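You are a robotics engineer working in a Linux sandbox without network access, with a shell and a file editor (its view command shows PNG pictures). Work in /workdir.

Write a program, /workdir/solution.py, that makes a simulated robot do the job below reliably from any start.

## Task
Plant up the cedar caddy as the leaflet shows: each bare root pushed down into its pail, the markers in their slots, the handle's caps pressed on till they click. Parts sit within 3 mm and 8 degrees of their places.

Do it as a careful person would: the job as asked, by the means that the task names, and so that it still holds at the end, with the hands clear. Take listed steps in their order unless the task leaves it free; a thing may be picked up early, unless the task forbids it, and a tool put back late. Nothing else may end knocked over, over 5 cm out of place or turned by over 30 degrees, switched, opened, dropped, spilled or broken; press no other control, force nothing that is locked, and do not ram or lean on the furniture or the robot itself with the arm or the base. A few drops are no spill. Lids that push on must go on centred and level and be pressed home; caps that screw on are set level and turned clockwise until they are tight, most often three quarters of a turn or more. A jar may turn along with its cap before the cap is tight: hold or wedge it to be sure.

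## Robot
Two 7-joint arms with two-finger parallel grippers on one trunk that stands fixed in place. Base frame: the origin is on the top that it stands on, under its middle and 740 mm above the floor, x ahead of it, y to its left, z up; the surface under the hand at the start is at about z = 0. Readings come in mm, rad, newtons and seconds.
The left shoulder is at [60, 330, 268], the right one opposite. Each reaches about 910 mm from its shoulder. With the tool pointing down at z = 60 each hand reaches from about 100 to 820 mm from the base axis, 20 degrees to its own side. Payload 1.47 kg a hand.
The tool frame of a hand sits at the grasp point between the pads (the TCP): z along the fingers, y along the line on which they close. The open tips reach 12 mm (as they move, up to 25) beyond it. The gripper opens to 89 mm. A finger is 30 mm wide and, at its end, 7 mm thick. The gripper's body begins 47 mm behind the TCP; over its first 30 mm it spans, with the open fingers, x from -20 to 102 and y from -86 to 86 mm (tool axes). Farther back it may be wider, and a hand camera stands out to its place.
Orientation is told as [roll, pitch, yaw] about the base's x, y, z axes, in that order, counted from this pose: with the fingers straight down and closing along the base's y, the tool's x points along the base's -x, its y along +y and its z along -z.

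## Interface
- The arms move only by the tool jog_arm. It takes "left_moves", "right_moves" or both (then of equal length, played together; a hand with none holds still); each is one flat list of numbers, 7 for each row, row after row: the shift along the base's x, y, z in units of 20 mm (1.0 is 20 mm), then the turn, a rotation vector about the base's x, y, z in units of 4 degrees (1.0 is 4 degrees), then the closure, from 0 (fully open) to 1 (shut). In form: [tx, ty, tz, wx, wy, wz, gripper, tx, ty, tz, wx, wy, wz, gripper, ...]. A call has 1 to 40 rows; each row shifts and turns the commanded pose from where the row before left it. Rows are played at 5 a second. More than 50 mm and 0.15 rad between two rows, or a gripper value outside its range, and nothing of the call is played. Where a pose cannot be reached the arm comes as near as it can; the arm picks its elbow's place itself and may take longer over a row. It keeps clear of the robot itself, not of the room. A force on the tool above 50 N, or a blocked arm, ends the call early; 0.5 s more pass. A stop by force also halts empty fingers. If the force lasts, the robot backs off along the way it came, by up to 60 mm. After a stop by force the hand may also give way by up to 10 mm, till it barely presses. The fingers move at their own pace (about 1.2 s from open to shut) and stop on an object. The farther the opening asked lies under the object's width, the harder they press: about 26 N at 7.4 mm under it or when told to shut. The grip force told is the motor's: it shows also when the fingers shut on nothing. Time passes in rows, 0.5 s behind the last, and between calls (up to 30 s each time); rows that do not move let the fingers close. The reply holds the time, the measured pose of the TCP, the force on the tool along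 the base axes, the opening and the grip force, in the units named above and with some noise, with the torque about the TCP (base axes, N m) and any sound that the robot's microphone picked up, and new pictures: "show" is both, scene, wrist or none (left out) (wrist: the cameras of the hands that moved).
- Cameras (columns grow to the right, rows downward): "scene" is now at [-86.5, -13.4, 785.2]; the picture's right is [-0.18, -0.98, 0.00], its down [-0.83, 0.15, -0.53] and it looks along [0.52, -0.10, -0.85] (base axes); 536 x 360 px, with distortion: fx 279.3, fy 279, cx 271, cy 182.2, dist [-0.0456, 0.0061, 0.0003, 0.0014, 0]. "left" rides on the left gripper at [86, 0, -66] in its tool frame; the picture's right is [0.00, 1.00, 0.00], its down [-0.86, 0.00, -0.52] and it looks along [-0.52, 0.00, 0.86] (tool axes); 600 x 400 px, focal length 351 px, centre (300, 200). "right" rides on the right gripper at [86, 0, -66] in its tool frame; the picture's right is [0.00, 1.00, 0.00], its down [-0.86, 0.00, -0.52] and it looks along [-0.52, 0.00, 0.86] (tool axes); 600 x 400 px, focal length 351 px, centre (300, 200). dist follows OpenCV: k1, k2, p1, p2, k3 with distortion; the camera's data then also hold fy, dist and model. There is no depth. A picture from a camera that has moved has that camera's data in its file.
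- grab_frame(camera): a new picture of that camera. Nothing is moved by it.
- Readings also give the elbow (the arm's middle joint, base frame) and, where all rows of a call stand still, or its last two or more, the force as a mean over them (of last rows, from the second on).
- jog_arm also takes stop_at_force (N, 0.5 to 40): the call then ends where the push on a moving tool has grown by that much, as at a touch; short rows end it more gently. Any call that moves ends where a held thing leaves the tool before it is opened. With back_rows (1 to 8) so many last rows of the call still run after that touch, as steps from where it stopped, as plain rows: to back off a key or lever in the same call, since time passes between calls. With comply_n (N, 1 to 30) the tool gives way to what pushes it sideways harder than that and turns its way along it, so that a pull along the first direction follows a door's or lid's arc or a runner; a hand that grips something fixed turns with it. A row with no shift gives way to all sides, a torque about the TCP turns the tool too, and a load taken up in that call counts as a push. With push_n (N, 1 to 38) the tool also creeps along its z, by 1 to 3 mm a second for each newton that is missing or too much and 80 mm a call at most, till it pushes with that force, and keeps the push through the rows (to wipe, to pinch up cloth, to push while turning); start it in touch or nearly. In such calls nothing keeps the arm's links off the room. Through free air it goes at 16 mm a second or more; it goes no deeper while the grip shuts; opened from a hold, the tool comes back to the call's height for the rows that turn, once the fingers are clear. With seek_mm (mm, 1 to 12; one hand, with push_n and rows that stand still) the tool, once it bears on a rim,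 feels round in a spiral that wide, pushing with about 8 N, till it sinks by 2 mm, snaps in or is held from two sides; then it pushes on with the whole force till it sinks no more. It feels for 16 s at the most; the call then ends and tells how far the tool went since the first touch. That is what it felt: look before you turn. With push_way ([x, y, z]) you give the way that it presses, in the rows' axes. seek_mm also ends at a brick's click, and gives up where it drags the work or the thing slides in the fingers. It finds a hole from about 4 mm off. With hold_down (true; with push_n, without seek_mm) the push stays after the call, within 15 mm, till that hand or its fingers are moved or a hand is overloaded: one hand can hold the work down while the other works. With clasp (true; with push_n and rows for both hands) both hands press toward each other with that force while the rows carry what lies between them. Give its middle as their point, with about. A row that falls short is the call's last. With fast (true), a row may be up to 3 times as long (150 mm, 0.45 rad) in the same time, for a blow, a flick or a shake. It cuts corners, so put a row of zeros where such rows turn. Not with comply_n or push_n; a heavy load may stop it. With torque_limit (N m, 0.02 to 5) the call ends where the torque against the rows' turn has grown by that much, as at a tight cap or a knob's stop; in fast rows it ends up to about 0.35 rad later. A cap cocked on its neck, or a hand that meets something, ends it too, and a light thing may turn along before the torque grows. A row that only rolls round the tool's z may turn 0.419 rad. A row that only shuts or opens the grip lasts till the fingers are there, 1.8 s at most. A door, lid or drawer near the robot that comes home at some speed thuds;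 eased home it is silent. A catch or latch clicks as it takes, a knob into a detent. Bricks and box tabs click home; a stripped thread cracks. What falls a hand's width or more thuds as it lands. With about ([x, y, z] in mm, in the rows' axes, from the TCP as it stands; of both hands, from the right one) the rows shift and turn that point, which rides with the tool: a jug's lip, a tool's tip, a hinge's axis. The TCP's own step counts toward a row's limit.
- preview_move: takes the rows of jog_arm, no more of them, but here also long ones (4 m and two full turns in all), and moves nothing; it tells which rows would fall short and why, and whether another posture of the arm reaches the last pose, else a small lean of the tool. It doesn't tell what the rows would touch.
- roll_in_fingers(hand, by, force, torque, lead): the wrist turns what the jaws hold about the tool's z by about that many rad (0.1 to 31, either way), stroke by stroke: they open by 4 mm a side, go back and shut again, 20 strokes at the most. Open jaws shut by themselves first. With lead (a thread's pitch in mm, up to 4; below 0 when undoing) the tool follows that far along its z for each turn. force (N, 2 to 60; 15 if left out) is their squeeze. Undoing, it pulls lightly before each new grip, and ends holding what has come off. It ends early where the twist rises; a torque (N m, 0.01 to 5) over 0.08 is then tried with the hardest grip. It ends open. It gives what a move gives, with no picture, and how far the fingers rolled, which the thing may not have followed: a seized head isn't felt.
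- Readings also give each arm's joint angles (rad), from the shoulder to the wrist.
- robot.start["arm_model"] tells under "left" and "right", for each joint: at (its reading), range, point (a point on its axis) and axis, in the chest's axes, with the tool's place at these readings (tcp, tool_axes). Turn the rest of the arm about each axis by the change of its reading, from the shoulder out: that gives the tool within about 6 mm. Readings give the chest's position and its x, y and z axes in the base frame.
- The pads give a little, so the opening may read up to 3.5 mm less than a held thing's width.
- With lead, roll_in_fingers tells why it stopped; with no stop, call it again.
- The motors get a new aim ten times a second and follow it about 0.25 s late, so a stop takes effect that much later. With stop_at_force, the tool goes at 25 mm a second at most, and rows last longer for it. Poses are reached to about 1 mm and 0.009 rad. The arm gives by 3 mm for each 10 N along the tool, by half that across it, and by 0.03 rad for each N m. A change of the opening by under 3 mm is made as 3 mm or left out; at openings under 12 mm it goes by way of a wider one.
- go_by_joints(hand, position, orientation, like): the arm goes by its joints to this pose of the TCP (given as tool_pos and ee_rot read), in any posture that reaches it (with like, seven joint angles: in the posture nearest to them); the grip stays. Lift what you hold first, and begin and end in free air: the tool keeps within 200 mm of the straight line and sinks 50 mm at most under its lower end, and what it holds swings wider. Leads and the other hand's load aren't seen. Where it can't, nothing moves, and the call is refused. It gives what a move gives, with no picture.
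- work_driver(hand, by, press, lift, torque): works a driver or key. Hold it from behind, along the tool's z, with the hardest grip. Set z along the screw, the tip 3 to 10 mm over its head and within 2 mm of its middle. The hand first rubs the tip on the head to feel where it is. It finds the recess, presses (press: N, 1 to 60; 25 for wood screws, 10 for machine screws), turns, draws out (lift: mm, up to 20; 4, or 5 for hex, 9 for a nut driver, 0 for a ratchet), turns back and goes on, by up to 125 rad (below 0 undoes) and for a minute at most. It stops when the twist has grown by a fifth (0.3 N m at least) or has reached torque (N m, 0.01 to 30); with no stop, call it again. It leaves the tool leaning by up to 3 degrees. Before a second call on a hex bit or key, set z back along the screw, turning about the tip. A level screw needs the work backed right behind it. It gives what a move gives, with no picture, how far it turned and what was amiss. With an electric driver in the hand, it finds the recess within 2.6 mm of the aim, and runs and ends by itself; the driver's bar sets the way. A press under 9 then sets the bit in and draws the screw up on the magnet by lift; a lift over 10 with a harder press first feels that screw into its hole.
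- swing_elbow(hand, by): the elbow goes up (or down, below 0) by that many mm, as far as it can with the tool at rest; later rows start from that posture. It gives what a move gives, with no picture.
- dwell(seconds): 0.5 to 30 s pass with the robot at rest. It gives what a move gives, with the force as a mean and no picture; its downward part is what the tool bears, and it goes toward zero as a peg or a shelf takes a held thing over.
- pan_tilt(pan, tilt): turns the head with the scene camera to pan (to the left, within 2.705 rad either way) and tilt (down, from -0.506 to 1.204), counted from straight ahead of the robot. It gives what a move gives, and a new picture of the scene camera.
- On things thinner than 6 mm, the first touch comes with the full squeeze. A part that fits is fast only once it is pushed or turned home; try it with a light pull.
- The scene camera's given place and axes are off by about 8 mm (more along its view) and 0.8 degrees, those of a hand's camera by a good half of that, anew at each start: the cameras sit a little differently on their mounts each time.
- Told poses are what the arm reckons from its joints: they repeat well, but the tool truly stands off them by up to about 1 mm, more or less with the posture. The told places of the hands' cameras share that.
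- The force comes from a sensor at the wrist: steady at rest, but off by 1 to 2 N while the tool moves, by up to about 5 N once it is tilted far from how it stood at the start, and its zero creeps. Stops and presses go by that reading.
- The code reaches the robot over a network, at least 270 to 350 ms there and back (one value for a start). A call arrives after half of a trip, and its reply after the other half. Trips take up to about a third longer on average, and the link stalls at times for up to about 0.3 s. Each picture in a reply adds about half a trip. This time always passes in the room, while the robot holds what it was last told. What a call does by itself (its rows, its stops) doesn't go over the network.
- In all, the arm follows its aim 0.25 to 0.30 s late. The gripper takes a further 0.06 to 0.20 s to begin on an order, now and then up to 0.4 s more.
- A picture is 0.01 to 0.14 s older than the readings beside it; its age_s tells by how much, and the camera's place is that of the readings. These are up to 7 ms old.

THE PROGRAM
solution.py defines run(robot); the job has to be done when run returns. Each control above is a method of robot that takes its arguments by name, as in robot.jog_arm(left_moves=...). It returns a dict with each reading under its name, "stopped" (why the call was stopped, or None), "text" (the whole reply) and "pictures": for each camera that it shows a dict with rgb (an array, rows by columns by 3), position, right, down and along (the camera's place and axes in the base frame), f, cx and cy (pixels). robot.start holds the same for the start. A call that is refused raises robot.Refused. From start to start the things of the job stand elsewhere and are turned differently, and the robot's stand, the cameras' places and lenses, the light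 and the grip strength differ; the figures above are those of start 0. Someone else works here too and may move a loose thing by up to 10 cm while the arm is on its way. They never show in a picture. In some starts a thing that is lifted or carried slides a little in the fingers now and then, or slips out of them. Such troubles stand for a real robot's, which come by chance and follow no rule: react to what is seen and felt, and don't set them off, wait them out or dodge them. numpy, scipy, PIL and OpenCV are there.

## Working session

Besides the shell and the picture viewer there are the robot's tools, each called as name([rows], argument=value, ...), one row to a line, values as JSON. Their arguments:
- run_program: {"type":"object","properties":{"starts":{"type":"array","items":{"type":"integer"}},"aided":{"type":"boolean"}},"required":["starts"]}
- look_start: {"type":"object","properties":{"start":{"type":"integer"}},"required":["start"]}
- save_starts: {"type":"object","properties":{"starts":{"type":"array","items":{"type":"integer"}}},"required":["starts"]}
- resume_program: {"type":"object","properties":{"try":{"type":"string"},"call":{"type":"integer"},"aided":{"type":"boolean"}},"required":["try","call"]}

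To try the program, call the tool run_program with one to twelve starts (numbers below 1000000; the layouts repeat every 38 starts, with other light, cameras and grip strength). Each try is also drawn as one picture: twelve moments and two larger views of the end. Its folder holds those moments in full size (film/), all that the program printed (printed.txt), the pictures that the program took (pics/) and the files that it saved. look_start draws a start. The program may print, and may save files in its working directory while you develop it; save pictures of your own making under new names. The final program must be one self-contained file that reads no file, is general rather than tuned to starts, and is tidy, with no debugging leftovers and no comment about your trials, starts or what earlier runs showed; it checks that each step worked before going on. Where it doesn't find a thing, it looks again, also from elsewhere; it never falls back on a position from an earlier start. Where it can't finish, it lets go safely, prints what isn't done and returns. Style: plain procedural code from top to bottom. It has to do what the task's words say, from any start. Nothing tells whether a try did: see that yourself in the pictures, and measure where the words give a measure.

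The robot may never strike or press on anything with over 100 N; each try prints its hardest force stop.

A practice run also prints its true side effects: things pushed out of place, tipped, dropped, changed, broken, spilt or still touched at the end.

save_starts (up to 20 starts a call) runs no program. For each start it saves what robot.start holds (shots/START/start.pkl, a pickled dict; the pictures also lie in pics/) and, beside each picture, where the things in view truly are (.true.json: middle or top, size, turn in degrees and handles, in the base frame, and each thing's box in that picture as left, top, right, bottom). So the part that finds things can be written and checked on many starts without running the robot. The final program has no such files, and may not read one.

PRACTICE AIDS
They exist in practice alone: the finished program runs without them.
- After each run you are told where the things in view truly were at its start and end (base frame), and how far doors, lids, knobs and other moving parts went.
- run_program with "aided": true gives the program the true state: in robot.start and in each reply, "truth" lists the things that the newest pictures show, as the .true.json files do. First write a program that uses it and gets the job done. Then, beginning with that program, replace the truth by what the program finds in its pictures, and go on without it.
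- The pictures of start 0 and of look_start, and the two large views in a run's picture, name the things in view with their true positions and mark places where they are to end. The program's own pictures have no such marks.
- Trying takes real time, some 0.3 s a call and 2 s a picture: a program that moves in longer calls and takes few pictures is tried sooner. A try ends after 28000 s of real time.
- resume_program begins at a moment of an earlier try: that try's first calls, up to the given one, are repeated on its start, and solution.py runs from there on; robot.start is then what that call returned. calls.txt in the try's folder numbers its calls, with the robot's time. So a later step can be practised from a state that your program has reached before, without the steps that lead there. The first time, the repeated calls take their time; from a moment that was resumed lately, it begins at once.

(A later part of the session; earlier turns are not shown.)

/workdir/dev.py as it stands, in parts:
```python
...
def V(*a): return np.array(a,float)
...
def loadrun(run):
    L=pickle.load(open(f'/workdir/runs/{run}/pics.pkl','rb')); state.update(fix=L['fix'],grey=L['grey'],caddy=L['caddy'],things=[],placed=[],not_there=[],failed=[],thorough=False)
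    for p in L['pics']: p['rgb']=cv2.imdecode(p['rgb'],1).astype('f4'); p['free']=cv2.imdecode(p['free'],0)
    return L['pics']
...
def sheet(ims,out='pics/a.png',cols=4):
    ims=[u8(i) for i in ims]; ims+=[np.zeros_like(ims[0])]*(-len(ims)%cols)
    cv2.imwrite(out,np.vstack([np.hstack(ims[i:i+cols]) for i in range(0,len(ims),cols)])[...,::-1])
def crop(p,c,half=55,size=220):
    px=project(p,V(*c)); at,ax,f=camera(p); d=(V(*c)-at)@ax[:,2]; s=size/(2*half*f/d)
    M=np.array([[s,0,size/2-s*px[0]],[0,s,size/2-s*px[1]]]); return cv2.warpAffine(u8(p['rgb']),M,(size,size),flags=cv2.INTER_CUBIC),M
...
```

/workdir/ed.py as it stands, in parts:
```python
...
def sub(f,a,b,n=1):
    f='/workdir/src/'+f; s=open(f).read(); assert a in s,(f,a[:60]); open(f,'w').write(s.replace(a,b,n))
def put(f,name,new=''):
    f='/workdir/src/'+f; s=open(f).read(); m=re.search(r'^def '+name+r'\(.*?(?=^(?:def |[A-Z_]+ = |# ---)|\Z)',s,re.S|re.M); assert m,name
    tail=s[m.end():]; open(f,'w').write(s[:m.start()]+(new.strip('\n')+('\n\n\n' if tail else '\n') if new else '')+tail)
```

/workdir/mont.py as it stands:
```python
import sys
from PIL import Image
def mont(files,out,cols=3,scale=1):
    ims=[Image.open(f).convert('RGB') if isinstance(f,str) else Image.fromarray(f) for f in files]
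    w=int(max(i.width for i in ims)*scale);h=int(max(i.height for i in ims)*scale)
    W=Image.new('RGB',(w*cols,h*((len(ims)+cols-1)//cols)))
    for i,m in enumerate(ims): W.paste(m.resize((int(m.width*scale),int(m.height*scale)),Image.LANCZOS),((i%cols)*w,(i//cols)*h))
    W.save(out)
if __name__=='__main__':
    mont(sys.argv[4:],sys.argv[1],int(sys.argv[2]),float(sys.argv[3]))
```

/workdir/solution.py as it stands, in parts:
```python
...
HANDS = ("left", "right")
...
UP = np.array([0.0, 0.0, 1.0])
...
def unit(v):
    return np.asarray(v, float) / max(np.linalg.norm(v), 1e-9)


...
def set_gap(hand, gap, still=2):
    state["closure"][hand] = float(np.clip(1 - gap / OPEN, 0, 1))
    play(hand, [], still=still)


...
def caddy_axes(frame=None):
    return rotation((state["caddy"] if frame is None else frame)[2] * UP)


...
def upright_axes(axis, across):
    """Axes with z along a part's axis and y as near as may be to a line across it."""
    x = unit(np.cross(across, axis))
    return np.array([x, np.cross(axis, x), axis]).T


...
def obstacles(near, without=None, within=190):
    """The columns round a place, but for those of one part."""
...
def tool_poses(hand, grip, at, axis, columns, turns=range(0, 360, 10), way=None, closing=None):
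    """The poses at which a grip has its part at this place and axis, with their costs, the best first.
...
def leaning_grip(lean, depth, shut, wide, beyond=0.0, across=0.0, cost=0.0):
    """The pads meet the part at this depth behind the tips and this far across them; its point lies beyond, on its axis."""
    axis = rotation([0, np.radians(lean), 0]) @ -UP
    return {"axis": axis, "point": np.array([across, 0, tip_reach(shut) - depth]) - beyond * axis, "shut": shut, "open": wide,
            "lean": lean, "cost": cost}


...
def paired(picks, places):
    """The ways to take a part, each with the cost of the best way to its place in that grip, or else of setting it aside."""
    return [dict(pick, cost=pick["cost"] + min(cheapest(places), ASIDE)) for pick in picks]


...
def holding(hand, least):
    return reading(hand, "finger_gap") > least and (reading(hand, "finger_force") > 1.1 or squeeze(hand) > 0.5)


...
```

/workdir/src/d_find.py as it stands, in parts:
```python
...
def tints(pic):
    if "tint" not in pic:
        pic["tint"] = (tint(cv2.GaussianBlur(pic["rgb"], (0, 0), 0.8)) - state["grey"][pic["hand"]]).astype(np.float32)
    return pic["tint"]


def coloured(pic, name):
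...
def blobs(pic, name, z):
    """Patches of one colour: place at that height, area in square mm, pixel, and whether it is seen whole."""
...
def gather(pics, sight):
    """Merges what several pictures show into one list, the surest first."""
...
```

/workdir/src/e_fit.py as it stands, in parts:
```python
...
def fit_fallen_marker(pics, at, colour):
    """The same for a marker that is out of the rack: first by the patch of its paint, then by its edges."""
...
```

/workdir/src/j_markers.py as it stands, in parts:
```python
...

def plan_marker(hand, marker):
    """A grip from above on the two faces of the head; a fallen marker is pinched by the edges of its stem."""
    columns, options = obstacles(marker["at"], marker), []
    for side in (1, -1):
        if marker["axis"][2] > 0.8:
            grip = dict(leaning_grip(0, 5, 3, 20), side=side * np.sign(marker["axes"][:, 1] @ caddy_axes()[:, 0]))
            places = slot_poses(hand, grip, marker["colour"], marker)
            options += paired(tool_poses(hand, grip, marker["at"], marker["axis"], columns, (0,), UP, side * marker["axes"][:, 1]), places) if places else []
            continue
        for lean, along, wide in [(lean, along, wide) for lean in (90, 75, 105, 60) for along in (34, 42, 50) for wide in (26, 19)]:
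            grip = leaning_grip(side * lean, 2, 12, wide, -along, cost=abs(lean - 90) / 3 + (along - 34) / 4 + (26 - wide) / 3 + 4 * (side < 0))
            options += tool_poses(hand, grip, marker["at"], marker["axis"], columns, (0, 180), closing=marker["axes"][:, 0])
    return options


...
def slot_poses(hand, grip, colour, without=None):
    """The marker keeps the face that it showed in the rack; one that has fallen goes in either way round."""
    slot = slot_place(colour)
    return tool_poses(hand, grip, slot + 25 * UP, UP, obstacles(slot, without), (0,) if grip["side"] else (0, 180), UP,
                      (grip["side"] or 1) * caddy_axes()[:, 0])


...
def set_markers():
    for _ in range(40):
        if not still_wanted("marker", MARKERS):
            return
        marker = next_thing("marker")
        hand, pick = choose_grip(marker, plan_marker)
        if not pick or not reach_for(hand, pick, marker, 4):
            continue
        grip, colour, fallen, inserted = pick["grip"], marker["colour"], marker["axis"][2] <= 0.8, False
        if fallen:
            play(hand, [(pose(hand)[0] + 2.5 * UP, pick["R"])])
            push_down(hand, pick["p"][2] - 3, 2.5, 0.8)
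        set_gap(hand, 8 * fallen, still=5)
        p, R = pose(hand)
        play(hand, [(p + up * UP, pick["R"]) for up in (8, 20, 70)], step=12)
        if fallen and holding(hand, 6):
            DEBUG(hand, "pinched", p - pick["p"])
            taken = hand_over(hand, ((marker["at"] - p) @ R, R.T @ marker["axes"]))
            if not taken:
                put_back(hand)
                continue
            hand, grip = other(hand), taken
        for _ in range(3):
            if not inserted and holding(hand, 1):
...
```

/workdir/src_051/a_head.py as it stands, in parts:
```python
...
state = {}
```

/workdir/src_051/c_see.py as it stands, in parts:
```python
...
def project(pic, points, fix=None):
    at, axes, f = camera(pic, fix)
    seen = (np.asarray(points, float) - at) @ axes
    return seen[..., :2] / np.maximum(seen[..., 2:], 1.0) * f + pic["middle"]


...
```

```bash
cd /workdir && cat dev.py | head -60; cat src/d_find.py; sed -n '/def fit_marker/,/^def fit_bar/p' src/e_fit.py | head -90; W=170 ./log.sh 054_start72 | grep -n -B3 -A8 STOP
```

```text
import glob,pickle,time,os,sys
from mont import mont
SRC=''.join(open(f).read() for f in sorted(glob.glob('/workdir/src/[a-w]_*.py')))
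exec(compile(SRC,'lib','exec'))
np.set_printoptions(precision=2,suppress=True,linewidth=170)
def V(*a): return np.array(a,float)
RUNS=sorted(os.path.basename(os.path.dirname(f)) for f in glob.glob('/workdir/runs/01[89]_*/log.pkl'))
def load(run,cal=True):
    L=pickle.load(open(f'/workdir/runs/{run}/log.pkl','rb')); P=[]
    for p in L['pics']:
        q=prepare(p['hand'],p,p['gap']); q['tag']=p['tag']; q['tool']=p['tool']; q['other']=V(230,600 if p['hand']=='right' else -600,390); P.append(q)
    state['fix']={h:np.zeros(7) for h in HANDS}; state['grey']={}; state['things']=[]
    if cal: state.update(pickle.load(open(f'/workdir/runs/{run}/cal.pkl','rb')))
    if cal:
        for h in HANDS: learn_grey(h,[p for p in P if p['hand']==h and p['tag']=='calib'])
    return P,L['things']
def u8(a): return np.clip(a,0,255).astype('u1')
def loadrun(run):
    L=pickle.load(open(f'/workdir/runs/{run}/pics.pkl','rb')); state.update(fix=L['fix'],grey=L['grey'],caddy=L['caddy'],things=[],placed=[],not_there=[],failed=[],thorough=False)
    for p in L['pics']: p['rgb']=cv2.imdecode(p['rgb'],1).astype('f4'); p['free']=cv2.imdecode(p['free'],0)
    return L['pics']
def at_call(P,n): return [p for p in P if p['call']<=n][-1]
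def truths(p,name=''):
    T=p['truth'] or []; T=T['things'] if isinstance(T,dict) else T
    return [t for t in T if name in t['name']]
def sheet(ims,out='pics/a.png',cols=4):
    ims=[u8(i) for i in ims]; ims+=[np.zeros_like(ims[0])]*(-len(ims)%cols)
    cv2.imwrite(out,np.vstack([np.hstack(ims[i:i+cols]) for i in range(0,len(ims),cols)])[...,::-1])
def crop(p,c,half=55,size=220):
    px=project(p,V(*c)); at,ax,f=camera(p); d=(V(*c)-at)@ax[:,2]; s=size/(2*half*f/d)
    M=np.array([[s,0,size/2-s*px[0]],[0,s,size/2-s*px[1]]]); return cv2.warpAffine(u8(p['rgb']),M,(size,size),flags=cv2.INTER_CUBIC),M
def draw(p,shape,at,axis,half,size=200,c=None):
    im,M=crop(p,at if c is None else c,half,size); A=swing(UP,axis); pts,_=outline(p,shape,at,A); px=project(p,at+pts@A.T)@M[:,:2].T+M[:,2]
    for x,y in px: cv2.circle(im,(int(round(x)),int(round(y))),0,(255,0,255),-1)
    return im
def tooled(p,h=None):
    q,R=p['poses'][h or p['hand']]; return dict(p,at=(p['at']-q)@R,axes=R.T@p['axes'])
def DEBUG(*a): pass


# ---------------------------------------------------------------- finding the loose parts

# Hue (degrees, from and to) and least strength of a colour, measured against the grey of the board.
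HUES = {"pale": (-122, -84, 0.24), "blue": (148, 195, 0.12), "red": (-24, 9, 0.42), "pink": (9, 55, 0.17),
        "cap": (-172, -122, 0.13), "soil": (-39, -10, 0.15), "collar": (-105, -62, 0.3),
        "green paint": (-140, -95, 0.17), "yellow paint": (-90, -66, 0.5), "blue paint": (105, 150, 0.22)}
MARKER_TINTS = {"green": (-0.13, -0.27), "yellow": (0.2, -0.75), "white": (0.05, 0.0), "blue": (-0.4, 0.32)}
PAIL_TINTS = {"green": (-0.12, -0.26), "yellow": (0.19, -0.68), "white": (0.05, 0.0), "blue": (-0.25, 0.28)}


def tint(rgb):
    return np.log((rgb[..., [0, 2]] + 4) / (rgb[..., [1]] + 4))


def learn_grey(hand, pics):
    points = on_caddy([[x, y, MAT_Z] for x in (-85, -75, 75, 85, 140) for y in range(-140, 100, 8)])
    seen = [sample(pic["rgb"], project(pic, points))[visible(pic, points)] for pic in pics]
    state["grey"][hand] = np.median(tint(np.concatenate(seen)), 0)


def tints(pic):
    if "tint" not in pic:
        pic["tint"] = (tint(cv2.GaussianBlur(pic["rgb"], (0, 0), 0.8)) - state["grey"][pic["hand"]]).astype(np.float32)
    return pic["tint"]


def coloured(pic, name):
    a, b = tints(pic).transpose(2, 0, 1)
    if name == "white paint":
        light, grey = pic["rgb"].mean(2), (np.hypot(a, b) < 0.13) & (pic["free"] > 0)
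        return (grey & (light > 1.4 * np.percentile(light[grey], 45) if grey.any() else False)).astype(np.float32)
    start, end, least = HUES[name]
    usable = (pic["free"] > 0) & (pic["rgb"][..., :2].min(2) < 240)
    return (((np.degrees(np.arctan2(b, a)) - start) % 360 < end - start) & (np.hypot(a, b) > least) & usable).astype(np.float32)


def in_work_area(point):
    """On the table near the board, but no print on the leaflet; on the caddy only in a thorough search."""
    x, y, _ = caddy_local(point)
    return point[0] > -10 and x < (176 if abs(y) < 215 else 300) and abs(y) < 600 and (state["thorough"] or not over_deck(point, 6))


def behind_others(pic, point, loose=True):
    """Whether the line of sight to a point passes through a pail, a marker or the other hand."""
    known = state["things"] * loose + state["placed"]
    others = [(thing["at"] - 16 * UP, 33) for thing in known if thing["kind"] == "pail"]
    others += [(thing["at"], 23) for thing in known if thing["kind"] in ("marker", "rosette") and thing["at"][2] > 56]
    way, others = unit(point - pic["at"]), others * (not state["thorough"])
    return any(np.linalg.norm(np.cross(middle - pic["at"], way)) < radius for middle, radius in others + [(pic["other"], 110)])


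def blobs(pic, name, z):
    """Patches of one colour: place at that height, area in square mm, pixel, and whether it is seen whole."""
    mask = cv2.morphologyEx(coloured(pic, name), cv2.MORPH_OPEN, np.ones((3, 3)))
    labels, count = ndimage.label(ndimage.binary_fill_holes(cv2.morphologyEx(mask, cv2.MORPH_CLOSE, np.ones((3, 3)))))
    inner = cv2.erode(pic["free"], np.ones((5, 5)), borderValue=0)
    at, axes, f = camera(pic)
    found = []
    for label in np.flatnonzero(np.bincount(labels.ravel())[1:] > 30) + 1:
        rows, columns = np.nonzero(labels == label)
        pixel = np.array([columns.mean(), rows.mean()])
        point = at_height(pic, pixel, z)
        depth = (point - at) @ axes[:, 2]
        area = len(rows) * (depth / f) ** 2 * depth / np.linalg.norm(point - at)
        found.append({"at": point, "area": area, "pixel": pixel, "whole": inner[rows, columns].all(), "mask": labels == label})
    return found


def ring(radius, axes=np.eye(3), count=48):
    angles = np.arange(count) * 2 * np.pi / count
    return radius * (np.cos(angles)[:, None] * axes[:, 0] + np.sin(angles)[:, None] * axes[:, 1])


def dark_spots(pic, z, radius, least):
    """Small round holes anywhere in the picture, as places at that height with their clearness."""
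    grid = plane_grid(at_height(pic, pic["middle"], z), 400, 1.0)
    pixels = project(pic, grid)
    flow = outflow(sample(pic["rgb"], pixels).mean(2), 1.0, 0.8, 0.05) * visible(pic, grid)
    score = cv2.filter2D(flow, -1, stencil((radius,), 1.0))
    peaks = (score > least) & (score == ndimage.maximum_filter(score, 9))
    return [(point, value) for point, value in zip(grid[peaks], score[peaks]) if in_work_area(point)]


def painted(pic, kind, z, least, most):
    """Patches in the colours of the pails or markers that are still wanted."""
    return [(colour, blob["at"]) for colour in still_wanted(kind, PAILS) for blob in blobs(pic, colour + " paint", z)
            if least < blob["area"] < most and in_work_area(blob["at"])
            and min(np.linalg.norm(blob["at"][:2] - shoulder) for shoulder in SHOULDER.values()) > 90]


def still_wanted(kind, colours):
    return [colour for colour in colours if not any(thing["kind"] == kind and thing["colour"] == colour for thing in state["placed"])]


def sight_pails(pic):
    """A standing pail shows a hole in a small round of soil, a lying one only its paint."""
    soil, found = coloured(pic, "soil"), [(at, 0.3) for _, at in painted(pic, "pail", 32.0, 1400, 3800)]
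    for hole, clear in dark_spots(pic, 48.0, 4.5, 0.35):
        centre, inner, outer = [project(pic, hole + np.concatenate([ring(radius, count=16) for radius in radii]))
                                for radii in ((1.5,), (9, 13, 17), (27, 32, 38))]
        share, earth = sample(soil, inner).mean(), sample(pic["rgb"], inner).mean(0)
        apart = np.percentile(np.linalg.norm(np.log((sample(pic["rgb"], outer) + 4) / (earth + 4)), axis=1), 25)
        least = 0.15 if state["thorough"] and clear > 0.8 and apart > 0.6 else 0.5
        if share > least and sample(pic["rgb"], centre).mean() < 0.75 * earth.mean() and apart > 0.3:
            found.append((hole, clear * share))
    return [{"kind": "pail", "colour": None, "at": at, "weight": weight} for at, weight in found]


def sight_rosettes(pic):
    return [{"kind": "rosette", "colour": colour, "at": blob["at"], "weight": min(blob["area"] / 600, 1.0)}
            for colour in ("pale", "blue", "red", "pink") for blob in blobs(pic, colour, 35.0)
            if 200 < blob["area"] < 1900 and in_work_area(blob["at"]) and not behind_others(pic, blob["at"])]


def sight_caps(pic):
    return [{"kind": "cap", "colour": "cap", "at": blob["at"], "weight": min(blob["area"] / 350, 1.0)}
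            for blob in blobs(pic, "cap", 15.0)
            if 130 < blob["area"] < 750 and in_work_area(blob["at"]) and not behind_others(pic, blob["at"])]


def sight_markers(pic):
    """The places in the rack, and markers that lie or stand about."""
    places = [(None, at) for at in on_caddy(RACK_PLACES) if visible(pic, at).all()]
    strays = [(colour, at) for z in (14.0, 60.0) for colour, at in painted(pic, "marker", z, 500, 1900) if not behind_others(pic, at, False)]
    return [{"kind": "marker", "colour": colour, "at": at, "weight": 0.6} for colour, at in places + strays]


def gather(pics, sight):
    """Merges what several pictures show into one list, the surest first."""
    groups = []
    for pic in pics:
        for seen in sight(pic):
            slant = np.linalg.norm(unit(seen["at"] - pic["at"])[:2])
            seen.update(weight=seen["weight"] * (1.2 - slant), thorough=state["thorough"])
            near = [group for group in groups if group[0]["colour"] == seen["colour"]
                    and np.linalg.norm(group[0]["at"] - seen["at"]) < (20 if seen["kind"] == "cap" else 42)]
            if near:
                near[0].append(seen)
            else:
                groups.append([seen])
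    merged = [dict(group[0], weight=sum(seen["weight"] for seen in group), axis=UP,
                   at=np.average([seen["at"] for seen in group], 0, [seen["weight"] ** 2 for seen in group])) for group in groups]
    return sorted(merged, key=lambda thing: -thing["weight"])


def sight_bar(pics):
    """Two holes 300 mm apart with a pale batten between them; a thorough search also looks higher up, and for one end alone."""
    def paired_up(holes):
        for i, (a, clear_a, pic_a) in enumerate(holes):
            for b, clear_b, pic_b in holes[:i]:
                strip = abs(np.linalg.norm(a - b) - 300) < 22 and min(batten(pic_a, a, b), batten(pic_b, b, a))
                if strip > 0.25:
                    yield min(clear_a, clear_b, strip) + 0.2 * (clear_a + clear_b), a, b

    def spots(z):
        return [(point, clear, pic) for pic in pics for point, clear in dark_spots(pic, z, 4.5, 0.75)]

    holes = spots(22.0)
    found = list(paired_up(holes))
    if not found and state["thorough"]:
        holes = [spot for level in map(spots, np.arange(12.0, 180, 17)) for spot in level
                 if sum(np.linalg.norm(spot[0] - point) < 3.5 for point, _, _ in level) > 1]
        found = list(paired_up(holes))
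        ends = [] if found else [(hole, hole + way, pic) for hole, _, pic in holes for way in ring(300.0, count=90)]
        found += [(strip, a, b) for strip, a, b in ((batten(pic, a, b), a, b) for a, b, pic in ends) if strip > 0.55]
    if not found:
        return None
    score, a, b = max(found, key=lambda pair: pair[0])
    return {"kind": "bar", "colour": "bar", "at": (a + b) / 2, "axis": UP, "ends": np.array([a, b]), "weight": score, "thorough": state["thorough"]}


def batten(pic, hole, toward):
    """How clearly a pale strip as wide as the bar runs from a hole toward a point."""
    way = unit(toward - hole)
    side = np.cross(UP, way)
    points = hole + np.arange(10, 130, 3.0)[:, None, None] * way + np.arange(-25, 25.1, 1.0)[:, None] * side
    seen = visible(pic, points).all(1)
    if seen.sum() < 8:
        return 0.0
    pixels = project(pic, points[seen])
    a, b = sample(tints(pic), pixels)[:, 21:30].mean(1).T
    wooden = np.mean((b < -0.01) & (a > -0.08) & (a < 0.3))
    light = np.log(sample(pic["rgb"], pixels).mean(2) + 4)
    steps = np.tanh((light[:, 3:] - light[:, :-3]) / 0.15).mean(0)
    return wooden * min(steps[2:18].max(), -steps[-18:-2].min()) * np.exp(-light[:, 21:30].std(1).mean() / 0.15)
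def fit_marker(pics, at):
    """The middle of the head, the marker's axes, and its colour beside the print."""
    at, axes, clear = fit_pose(pics, MARKER, at, upright_axes(UP, caddy_axes()[:, 0]), 2, 2)
    face = at + np.array([(x, 0, z) for x in (-17, -13, 13, 17) for z in (0, 3, 6, 9)]) @ axes.T
    seen = np.median(np.concatenate([sample(tints(pic), project(pic, face)) for pic in pics]), 0)
    colour = min(MARKER_TINTS, key=lambda name: np.linalg.norm(seen - MARKER_TINTS[name]))
    DEBUG("left", " marker fit", caddy_local(at), axes[:, 2], clear, seen)
    return {"kind": "marker", "colour": colour, "at": at, "axis": axes[:, 2], "axes": axes, "clear": clear} if clear > 0.6 else None


def repainted(pic, white):
    """The same view with only a pale shape on a dark ground."""
    plain = {name: pic[name] for name in ("hand", "free", "at", "axes", "f", "middle")}
    return dict(plain, rgb=np.repeat(100 + 100 * white[..., None], 3, 2).astype(np.float32))


def fit_fallen_marker(pics, at, colour):
    """The same for a marker that is out of the rack: first by the patch of its paint, then by its edges."""
    areas = sorted([0, 0] + [blob["area"] for _, blob in nearest_blobs(pics, colour + " paint", at, 350)[0]])
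    seen, middle = nearest_blobs(pics, colour + " paint", at, max(0.7 * areas[-2], 350))
    if middle is None:
        return None
    shapes, pics = [repainted(pic, blob["mask"]) for pic, blob in seen], [pic for pic, _ in seen]
    starts = [upright_axes(direction(azimuth, tilt), UP) for azimuth in range(0, 360, 20) for tilt in (90, 60, 115, 25)]
    starts += [upright_axes(UP, direction(azimuth, 90)) for azimuth in range(0, 180, 20)]
    rough = sorted((fit_pose(shapes, MARKER, middle + 9 * axes[:, 2], axes, 2, np.array([8, 6, 20]), 5, 80) for axes in starts), key=lambda fit: -fit[2])
    fits = [fit_pose(shapes, MARKER, at, axes, 1.5, np.array([5, 4, 12])) for at, axes, _ in rough[:5]]
    at, axes, clear = max((fit_pose(pics, MARKER, at, axes, 1, 3) for at, axes, _ in sorted(fits, key=lambda fit: -fit[2])[:3]), key=lambda fit: fit[2])
    axes = upright_axes(axes[:, 2], axes[:, 1] * np.sign(axes[2, 1]))
    if angle(axes[:, 1], UP) < 5 and abs(at[2] - 1.5 - ground(at)) < 2.5:
        axes = upright_axes(unit(axes[:, 2] * (1, 1, 0)), UP)
    DEBUG("left", " fallen marker", at, axes[:, 2], axes[:, 1], [fit[2] for fit in fits], clear)
    return {"kind": "marker", "colour": colour, "at": at, "axis": axes[:, 2], "axes": axes, "clear": clear} if clear > 0.55 else None


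def masked(pic, colour):
    if colour not in pic:
        pic[colour] = cv2.GaussianBlur(coloured(pic, colour), (0, 0), 1.0)
    return pic[colour]


def rosette_match(pic, colour, middle, axes, middles, turned, spread):
    """Rates poses of a rosette: root and collar by their edges, the collar by its colour, the crown as a flat bowl."""
    def share(name, points):
        return sample(masked(pic, name), project(pic, middles[:, None] + points @ turned.transpose(0, 2, 1))).mean(1)

    on_edges, length = match(pic, ROOT, middle - CROWN * axes[:, 2], axes, middles - CROWN * turned[:, :, 2], turned, spread)
    hidden = share(colour, np.linspace(2 - CROWN, 16 - CROWN, 6)[:, None] * UP)
    inside = share(colour, np.concatenate([ring(14, count=12), ring(7, count=6) - 7 * UP, ring(5, count=4) + 4 * UP]))
    outside = share(colour, np.concatenate([ring(15, count=10) - 13 * UP, ring(14, count=10) + 11 * UP]))
    return on_edges / length * (1 - hidden) + 0.25 * share("collar", (22 - CROWN) * UP + ring(3.5, count=8)) + inside - outside


def fit_root(pics, colour, middle, axis, spread_mm, penalty, rounds=12, count=200):
    """The middle of the crown and the axis from root to crown; penalty(middles, axes) keeps them within reason."""
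    axes = swing(UP, axis)

    def score(mean, tries, turn):
        turned, now = tilted(axes, tries[:, 3:]), tilted(axes, mean[3:])
        values = [rosette_match(pic, colour, mean[:3], now, tries[:, :3], turned, turn < 3) for pic in pics]
        return np.mean(values, 0) - penalty(tries[:, :3], turned[:, :, 2])

    best, value = climb(score, [*middle, 0, 0, 0], [spread_mm] * 3 + [8, 8, 0], rounds, count)
    return best[:3], tilted(axes, best[3:])[:, 2], value


def fit_rosette(pics, at, colour):
    """The middle of the crown, the axis from the root to there, and points of the crown at its widest."""
    seen, centre = nearest_blobs(pics, colour, at, 200)
    if centre is None or not 0 < centre[2] < 115:
        return None
    pics = [pic for pic, _ in seen]

    def anyhow(middles, axes):
        return (np.linalg.norm(middles - centre - 1.5 * axes, axis=1) / 9) ** 2 + ((middles - CROWN * axes)[:, 2].clip(None, 0) / 6) ** 2

    def lying(middles, axes):
        tips = middles - CROWN * axes
        under = np.array([ground((tips + far * axes) * (1, 1, 0) + centre[2] * UP) for far in (0, 9)])
        return anyhow(middles, axes) + ((tips[:, 2] - np.clip(tips[:, 2], under[0] + 1.5, under.max(0) + 4.5)) / 6) ** 2

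    def best_fit(axes, penalty):
        rough = sorted((fit_root(pics, colour, centre + 1.5 * axis, axis, 1.2, penalty, 4, 80) for axis in axes), key=lambda fit: -fit[2])
        return max((fit_root(pics, colour, *fit[:2], 1.2, penalty) for fit in rough[:3]), key=lambda fit: fit[2])

    in_stand = np.linalg.norm(on_caddy(STAND_HOLES) + 17 * UP - centre, axis=1).min() < 6
    in_pail = np.linalg.norm((on_caddy([(PAIL_X, y, 86) for y in PLACES_Y]) - centre) * (1, 1, 0.5), axis=1).min() < 8
    middle, axis, clear, height = centre, UP, 1.0, centre[2] - ground(centre)
    if abs(height - CROWN) > 6 or over_deck(centre):
        best = best_fit([direction(azimuth, 69) for azimuth in range(0, 360, 20)], lying)
```

```bash
cd /workdir && cat > t_x.py <<'EOF'
from dev import *
P=loadrun('054_start67')
ps=[p for p in P if 193<=p['call']<=202]
print(len(ps))
ims=[]
for p in ps:
    im,M=crop(p,(234,-75,10),60,240); ims.append(im)
    m=coloured(p,'yellow paint'); ims.append(np.repeat(cv2.warpAffine((m*255).astype('u1'),M,(240,240))[...,None],3,2))
    print([(b['at'].round(),round(b['area'])) for b in blobs(p,'yellow paint',14.)])
sheet(ims,cols=4)
g=gather(ps,sight_markers); print([(t['colour'],t['at'].round(),round(t['weight'],2)) for t in g])
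DEBUG=lambda *a: print(*a)
import dev; dev.DEBUG=DEBUG
for t in g:
    if t['colour']=='yellow': print(fit_fallen_marker(ps,t['at'],'yellow'))
EOF
python t_x.py; grep -n -B4 -A10 STOP runs/054_start72/debug.txt | cut -c1-200
```

```text
5
[(array([308., 121.,  14.]), 398), (array([288., 173.,  14.]), 284)]
[(array([301., 128.,  14.]), 1151), (array([262., 182.,  14.]), 52), (array([227., -57.,  14.]), 380)]
[]
[(array([315., 172.,  14.]), 381), (array([295., 119.,  14.]), 398), (array([225., -54.,  14.]), 332)]
[(array([231., -61.,  14.]), 81)]
[('white', array([ 253., -111.,   60.]), np.float64(1.17)), ('white', array([252.,   3.,  60.]), np.float64(1.14)), ('blue', array([236.,  77.,  14.]), np.float64(0.96)), ('white', array([75.,  3., 60.]), np.float64(0.89)), ('green', array([ 328., -338.,   14.]), np.float64(0.81)), ('green', array([ 332., -312.,   60.]), np.float64(0.8)), ('white', array([ 157., -119.,   60.]), np.float64(0.67)), ('white', array([33., 10., 14.]), np.float64(0.61)), ('white', array([ 98., 229.,  60.]), np.float64(0.47)), ('yellow', array([317.,  95.,  60.]), np.float64(0.35)), ('yellow', array([301., 128.,  14.]), np.float64(0.35)), ('blue', array([263.,  40.,  60.]), np.float64(0.28)), ('white', array([  92., -226.,   60.]), np.float64(0.26)), ('white', array([   9., -500.,   60.]), np.float64(0.18))]
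None
left  fallen marker [300.35 116.84   0.62] [ 0.15 -0.57  0.81] [-0.39  0.72  0.57] [np.float64(0.30728939083501733), np.float64(0.3113351963187268), np.float64(0.3143578008238125), np.float64(0.2682250170163514), np.float64(0.2548509252355661)] 0.5219359101291429
None
47-#285 t635 l  fallen marker [493.3 -94.  10.2] [-0.01 1.  -0. ] [0. 0. 1.] (0.76 0.76 0.76 0.76 0.76) 0.88 | F [ 0.4 -0.4 0.5] gap 30.4 0.0  
48-#286 t635 l marker blue [493.3 -94.  10.2] [-0.01 1.  -0. ] 0.88 12 (4.16 9.72 90 12 26) | F [ 0.4 -0.4 0.5] gap 30.4 0.0  
49-#289 t647 l there 0.81 [ 0.31 -0.88 0.67] | F [ 0.5 -0.1 0.4] gap 26.4 0.1  
50-#300 t667 l pinched [-1.5 -0.1 0.1] | F [ 0.1 -0.3 0.5] gap 12.0 17.4  
51:#301 STOP stopped in row 10 (left hand): the held thing left the tool; the commanded pose is now the
52-#301 THUD
53-#301 t670 l travel failed [331.5 40.3 322.1] [459. -93.2 264.6] 316.71 305.27 | F [ 0.6 -0.5 0.8] gap 8.5 0.0 thud stopped in row 10 (left hand): the held thing left
54-#309 t687 r handed [327.6  2.3 321.6] [-0.19 -0.8  0.57] [-0.04 0.59 0.81] 0.33 | F [-0.1 -0.2 -0.2] gap 24.1 0.1  
55-#325 t714 l  marker fit [104.3 133.8 58.3] [-0.1 -0.04 0.99] 0.43 [ 0.06 -0.05] | F [ 0.4 -0.3 0.9] gap 8.5 0.0  
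56-#325 t714 l  fallen marker [453.5 -75.  10.1] [-0.42 0.91 -0. ] [0. 0. 1.] (0.75 0.75 0.75 0.75 0.75) 0.89 | F [ 0.4 -0.3 0.9] gap 8.5 0.0  
57-#326 t714 l marker blue [453.5 -75.  10.1] [-0.42 0.91 -0. ] 0.89 12 (4.10 9.78 90 12 26) | F [ 0.4 -0.3 0.9] gap 8.5 0.0  
58-#329 t725 l there 0.86 [ 0.8 -1.3 1.5] | F [ 0.4 -0.2 0.7] gap 26.4 0.1  
59-#340 t746 l pinched [ 0.73 -0.36 0.13] | F [ 0.3 -0.1 0.5] gap 12.0 16.5  
60-#348 t763 r handed [328.5  0. 330.3] [-0.01 -0.71 0.7 ] [0.  0.7 0.71] 0.83 | F [ 0. -0.2 -0.1] gap 24.1 0.1  
61-#364 t810 r  arms' offset [ 0.31 -0.42 -0.78] | F [-0.1 0. -0.2] gap 2.9 24.9  
```

View /workdir/pics/a.png

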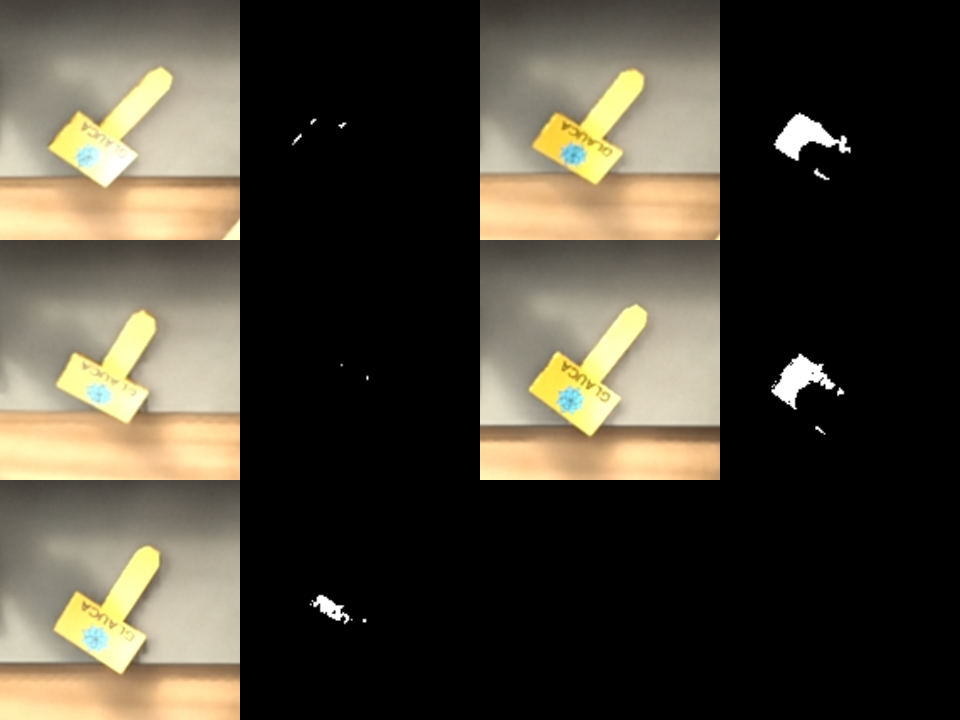

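```bash
cd /workdir && cat > t_x.py <<'EOF'
from dev import *
P=loadrun('054_start67')
ps=[p for p in P if 193<=p['call']<=202]
print(state['grey'])
for p in ps:
    out=[]
    for c in [(228,-82,10),(222,-90,10),(240,-62,10),(250,-52,10),(236,-75,10)]:
        px=project(p,V(*c)); x,y=px.round().astype(int); a,b=tints(p)[y,x]
        out.append((p['rgb'][y,x].astype(int).tolist(),round(np.degrees(np.arctan2(b,a))),round(float(np.hypot(a,b)),2)))
    print(out)
ims=[]
for p in ps[:3]:
    a,b=tints(p).transpose(2,0,1); sat=p['rgb'][...,:2].min(2)>=240
    m=sat&(b<-0.2)&(p['free']>0)
    ims+= [p['rgb'],np.repeat((np.maximum(m,0.5*coloured(p,'yellow paint'))*255)[...,None],3,2)]
sheet(ims,cols=2)
EOF
python t_x.py
```

```text
{'right': array([ 0.05, -0.09], dtype=float32), 'left': array([ 0.04, -0.11], dtype=float32)}
[([180, 166, 137], -70, 0.09), ([214, 203, 181], -28, 0.01), ([158, 152, 136], 170, 0.01), ([155, 151, 135], 167, 0.02), ([255, 255, 190], -103, 0.19)]
[([159, 147, 128], -48, 0.05), ([196, 186, 165], -16, 0.01), ([140, 135, 121], 146, 0.01), ([141, 137, 124], 142, 0.02), ([255, 255, 155], -97, 0.38)]
[([165, 152, 133], -37, 0.04), ([214, 203, 180], -35, 0.01), ([157, 151, 134], -163, 0.01), ([155, 151, 135], 164, 0.02), ([255, 255, 178], -100, 0.25)]
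[([163, 149, 125], -55, 0.08), ([214, 203, 179], -49, 0.01), ([155, 150, 134], 167, 0.01), ([154, 150, 135], 149, 0.02), ([255, 255, 187], -103, 0.2)]
[([150, 139, 124], -13, 0.04), ([214, 204, 182], -14, 0.0), ([146, 142, 127], 159, 0.01), ([147, 143, 129], 144, 0.02), ([255, 254, 172], -99, 0.27)]
```

View /workdir/pics/a.png

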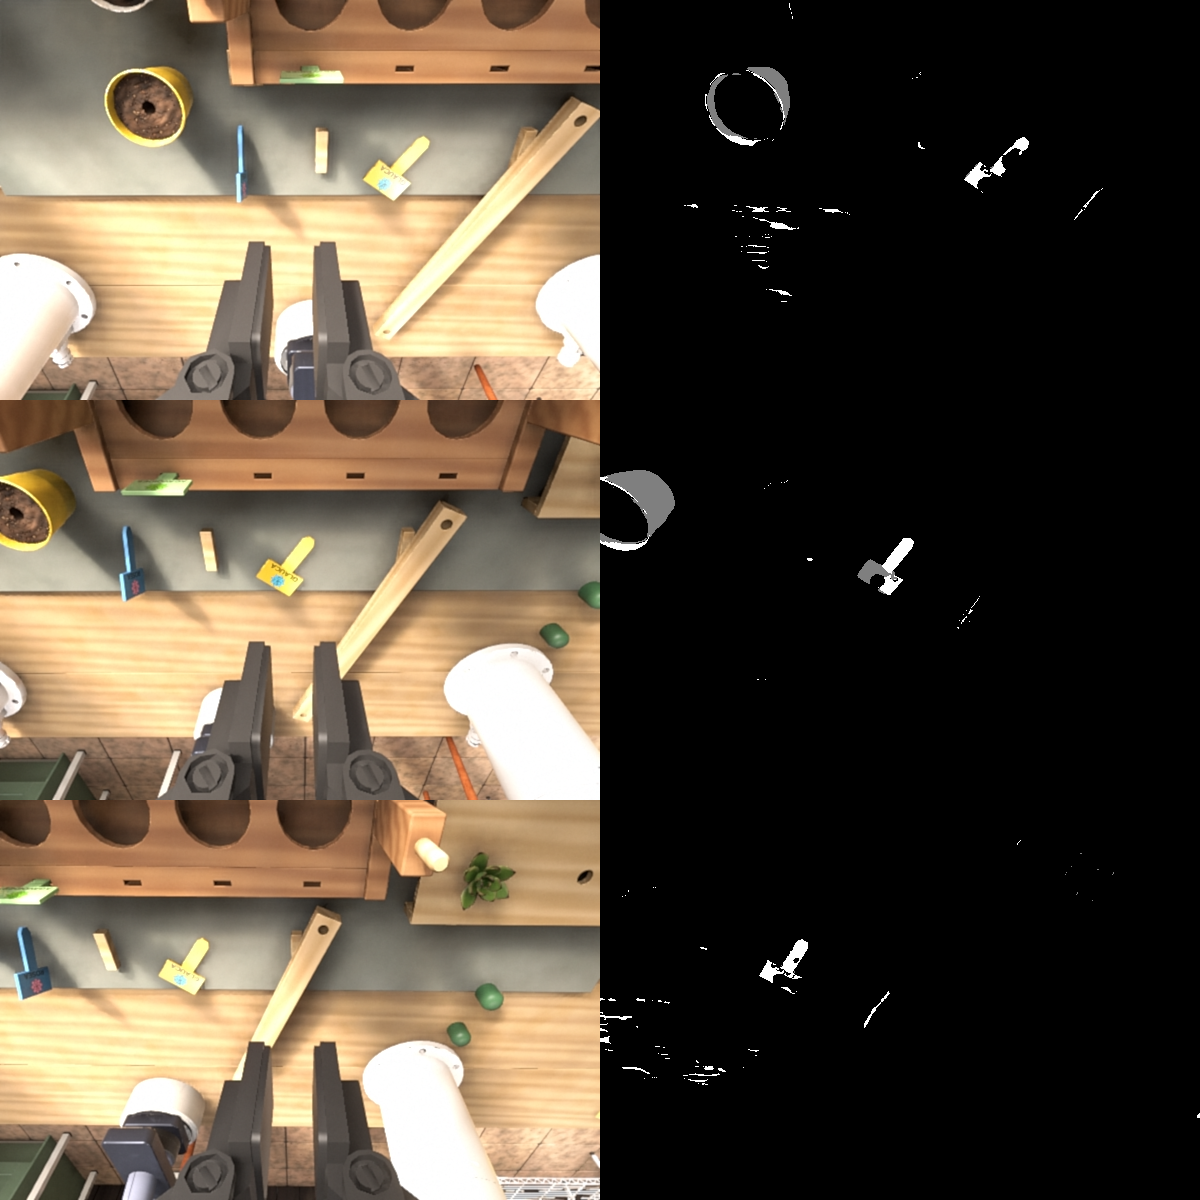

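```bash
cd /workdir && cp -r src src_054 && cat > e1.py <<'EOF'
from ed import *
sub('d_find.py','''    usable = (pic["free"] > 0) & (pic["rgb"][..., :2].min(2) < 240)
    return (((np.degrees(np.arctan2(b, a)) - start) % 360 < end - start) & (np.hypot(a, b) > least) & usable).astype(np.float32)
''','''    by_hue = ((np.degrees(np.arctan2(b, a)) - start) % 360 < end - start) & (np.hypot(a, b) > least)
    glaring, yellow = pic["rgb"][..., :2].min(2) >= 240, (b < -0.16) & (name == "yellow paint")
    return (np.where(glaring, yellow, by_hue) & (pic["free"] > 0)).astype(np.float32)
''')
put('j_markers.py','plan_marker','''def plan_marker(hand, marker):
    """Grips on the two faces of the head; a fallen marker may also be pinched by the edges of its stem."""
    columns, options, upright = obstacles(marker["at"], marker), [], marker["axis"][2] > 0.8
    for side in (1, -1):
        for lean in (0,) if upright else (20, -20, 35, -35):
            grip = dict(leaning_grip(lean, 5, 3, 20), side=upright * side * np.sign(marker["axes"][:, 1] @ caddy_axes()[:, 0]))
            picks = tool_poses(hand, grip, marker["at"], marker["axis"], columns, (0,), UP, side * marker["axes"][:, 1])
            places = picks and slot_poses(hand, grip, marker["colour"], marker)
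            options += paired(picks, places) if places else []
        for lean, along, wide in () if upright else product((90, 75, 105, 60), (34, 42, 50), (26, 19)):
            grip = leaning_grip(side * lean, 2, 12, wide, -along, cost=abs(lean - 90) / 3 + (along - 34) / 4 + (26 - wide) / 3 + 4 * (side < 0))
            options += tool_poses(hand, grip, marker["at"], marker["axis"], columns, (0, 180), closing=marker["axes"][:, 0])
    return options
''')
sub('j_markers.py','''        grip, colour, fallen, inserted = pick["grip"], marker["colour"], marker["axis"][2] <= 0.8, False
        if fallen:''','''        grip, colour, by_stem, inserted = pick["grip"], marker["colour"], "side" not in pick["grip"], False
        if by_stem:''')
sub('j_markers.py','set_gap(hand, 8 * fallen, still=5)','set_gap(hand, 8 * by_stem, still=5)')
sub('j_markers.py','if fallen and holding(hand, 6):','if by_stem and holding(hand, 6):')
EOF
python e1.py && cat > t_x.py <<'EOF'
from dev import *
import dev
P=loadrun('054_start67')
ps=[p for p in P if 193<=p['call']<=202]
g=gather(ps,sight_markers); print([(t['colour'],t['at'].round(),round(t['weight'],2)) for t in g if t['colour']=='yellow'])
t=[t for t in g if t['colour']=='yellow'][0]; m=fit_fallen_marker(ps,t['at'],'yellow'); print(m)
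blue=dict(kind='marker',colour='blue',at=V(223.8,71,30.8),axis=unit(V(-.93,0,.36)),axes=upright_axes(unit(V(-.93,0,.36)),V(0,1,0)),clear=.8)
up=dict(kind='marker',colour='white',at=V(474.1,255.3,60),axis=UP,axes=upright_axes(UP,V(1,0,0)),clear=.8)
for k in (m,blue,up):
  for h in HANDS:
    o=sorted(plan_marker(h,k),key=lambda o:o['cost']); print(k['colour'],h,len(o),[(round(x['cost'],1),round(x['room'],1),x['grip']['lean'],x['grip'].get('side')) for x in o[:3]])
EOF
python t_x.py
cat > lint.py <<'EOF'
import ast,sys,builtins
src=open('/workdir/solution.py').read(); T=ast.parse(src)
top={}
for n in T.body:
    if isinstance(n,(ast.FunctionDef,ast.ClassDef)): top[n.name]=n
    elif isinstance(n,ast.Assign):
        for t in n.targets:
            for x in ast.walk(t):
                if isinstance(x,ast.Name): top[x.id]=n
    elif isinstance(n,(ast.Import,ast.ImportFrom)):
        for a in n.names: top[(a.asname or a.name)]=n
loads={x.id for x in ast.walk(T) if isinstance(x,ast.Name) and isinstance(x.ctx,ast.Load)}
print('unused top',[k for k in top if k not in loads])
for f in T.body:
    if isinstance(f,ast.FunctionDef):
        st={x.id for x in ast.walk(f) if isinstance(x,ast.Name) and isinstance(x.ctx,ast.Store)}
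        ar={a.arg for x in ast.walk(f) if isinstance(x,ast.arguments) for a in x.args+[x.kwarg,x.vararg] if a}
        inner={x.name for x in ast.walk(f) if isinstance(x,(ast.FunctionDef,ast.ExceptHandler))}
        ld={x.id for x in ast.walk(f) if isinstance(x,ast.Name) and isinstance(x.ctx,ast.Load)}
        u=(st|ar)-ld-{'_'}
        if u: print(f.name,'unused',u)
        und=ld-st-ar-inner-set(top)-set(dir(builtins))
        if und: print(f.name,'UNDEFINED',und)
        sh=(st|ar)&{k for k in top if isinstance(top[k],ast.FunctionDef)}
        if sh: print(f.name,'shadows',sh)
print(max(map(len,src.split('\n'))))
EOF
python final.py && python lint.py
```

```text
[('yellow', array([232., -70.,  14.]), np.float64(1.48)), ('yellow', array([244., -71.,  60.]), np.float64(1.47)), ('yellow', array([141., 103.,  14.]), np.float64(0.81)), ('yellow', array([123.,  32.,  60.]), np.float64(0.79)), ('yellow', array([151.,   9.,  60.]), np.float64(0.62)), ('yellow', array([125.,  42.,  14.]), np.float64(0.62)), ('yellow', array([65., 80., 14.]), np.float64(0.48)), ('yellow', array([177.,  -7.,  14.]), np.float64(0.38)), ('yellow', array([189., 161.,  14.]), np.float64(0.35)), ('yellow', array([317.,  96.,  60.]), np.float64(0.35)), ('yellow', array([301., 129.,  14.]), np.float64(0.35)), ('yellow', array([ 64., 158.,  14.]), np.float64(0.33)), ('yellow', array([190., 143.,  60.]), np.float64(0.32)), ('yellow', array([93., 46., 14.]), np.float64(0.29)), ('yellow', array([107., 155.,  14.]), np.float64(0.29)), ('yellow', array([148., 134.,  60.]), np.float64(0.29)), ('yellow', array([132., -52.,  14.]), np.float64(0.28)), ('yellow', array([104., -18.,  14.]), np.float64(0.26)), ('yellow', array([195.,  46.,  60.]), np.float64(0.24))]
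{'kind': 'marker', 'colour': 'yellow', 'at': array([217.03, -63.17,   9.47]), 'axis': array([-0.81,  0.59,  0.  ]), 'axes': array([[-0.59,  0.  , -0.81],
       [-0.81,  0.  ,  0.59],
       [ 0.  ,  1.  ,  0.  ]]), 'clear': np.float64(0.8108759904668358)}
yellow left 12 [(np.float64(11.6), 3.5, 90, None), (np.float64(13.6), 3.5, 90, None), (np.float64(14.2), 3.4, 90, None)]
yellow right 12 [(np.float64(12.0), 3.5, 90, None), (np.float64(14.0), 3.5, 90, None), (np.float64(14.6), 3.4, 90, None)]
blue left 4 [(np.float64(10.2), 13.3, -35, np.float64(-0.0)), (np.float64(10.9), 13.3, 35, np.float64(-0.0)), (np.float64(11.5), 11.1, 20, np.float64(-0.0))]
blue right 4 [(np.float64(9.8), 13.3, 35, np.float64(-0.0)), (np.float64(10.4), 11.1, 20, np.float64(-0.0)), (np.float64(10.9), 13.3, -35, np.float64(-0.0))]
white left 2 [(np.float64(6.1), 32.5, 0, np.float64(-1.0)), (np.float64(7.6), 32.5, 0, np.float64(1.0))]
white right 0 []
2333 lines
unused top ['run']
prepare shadows {'in_tool'}
stencil shadows {'outline'}
blobs unused {'count'}
press_on unused {'load'}
insert_root unused {'error', 'load'}
is_slotted unused {'axes'}
sink_bar unused {'p'}
168
```

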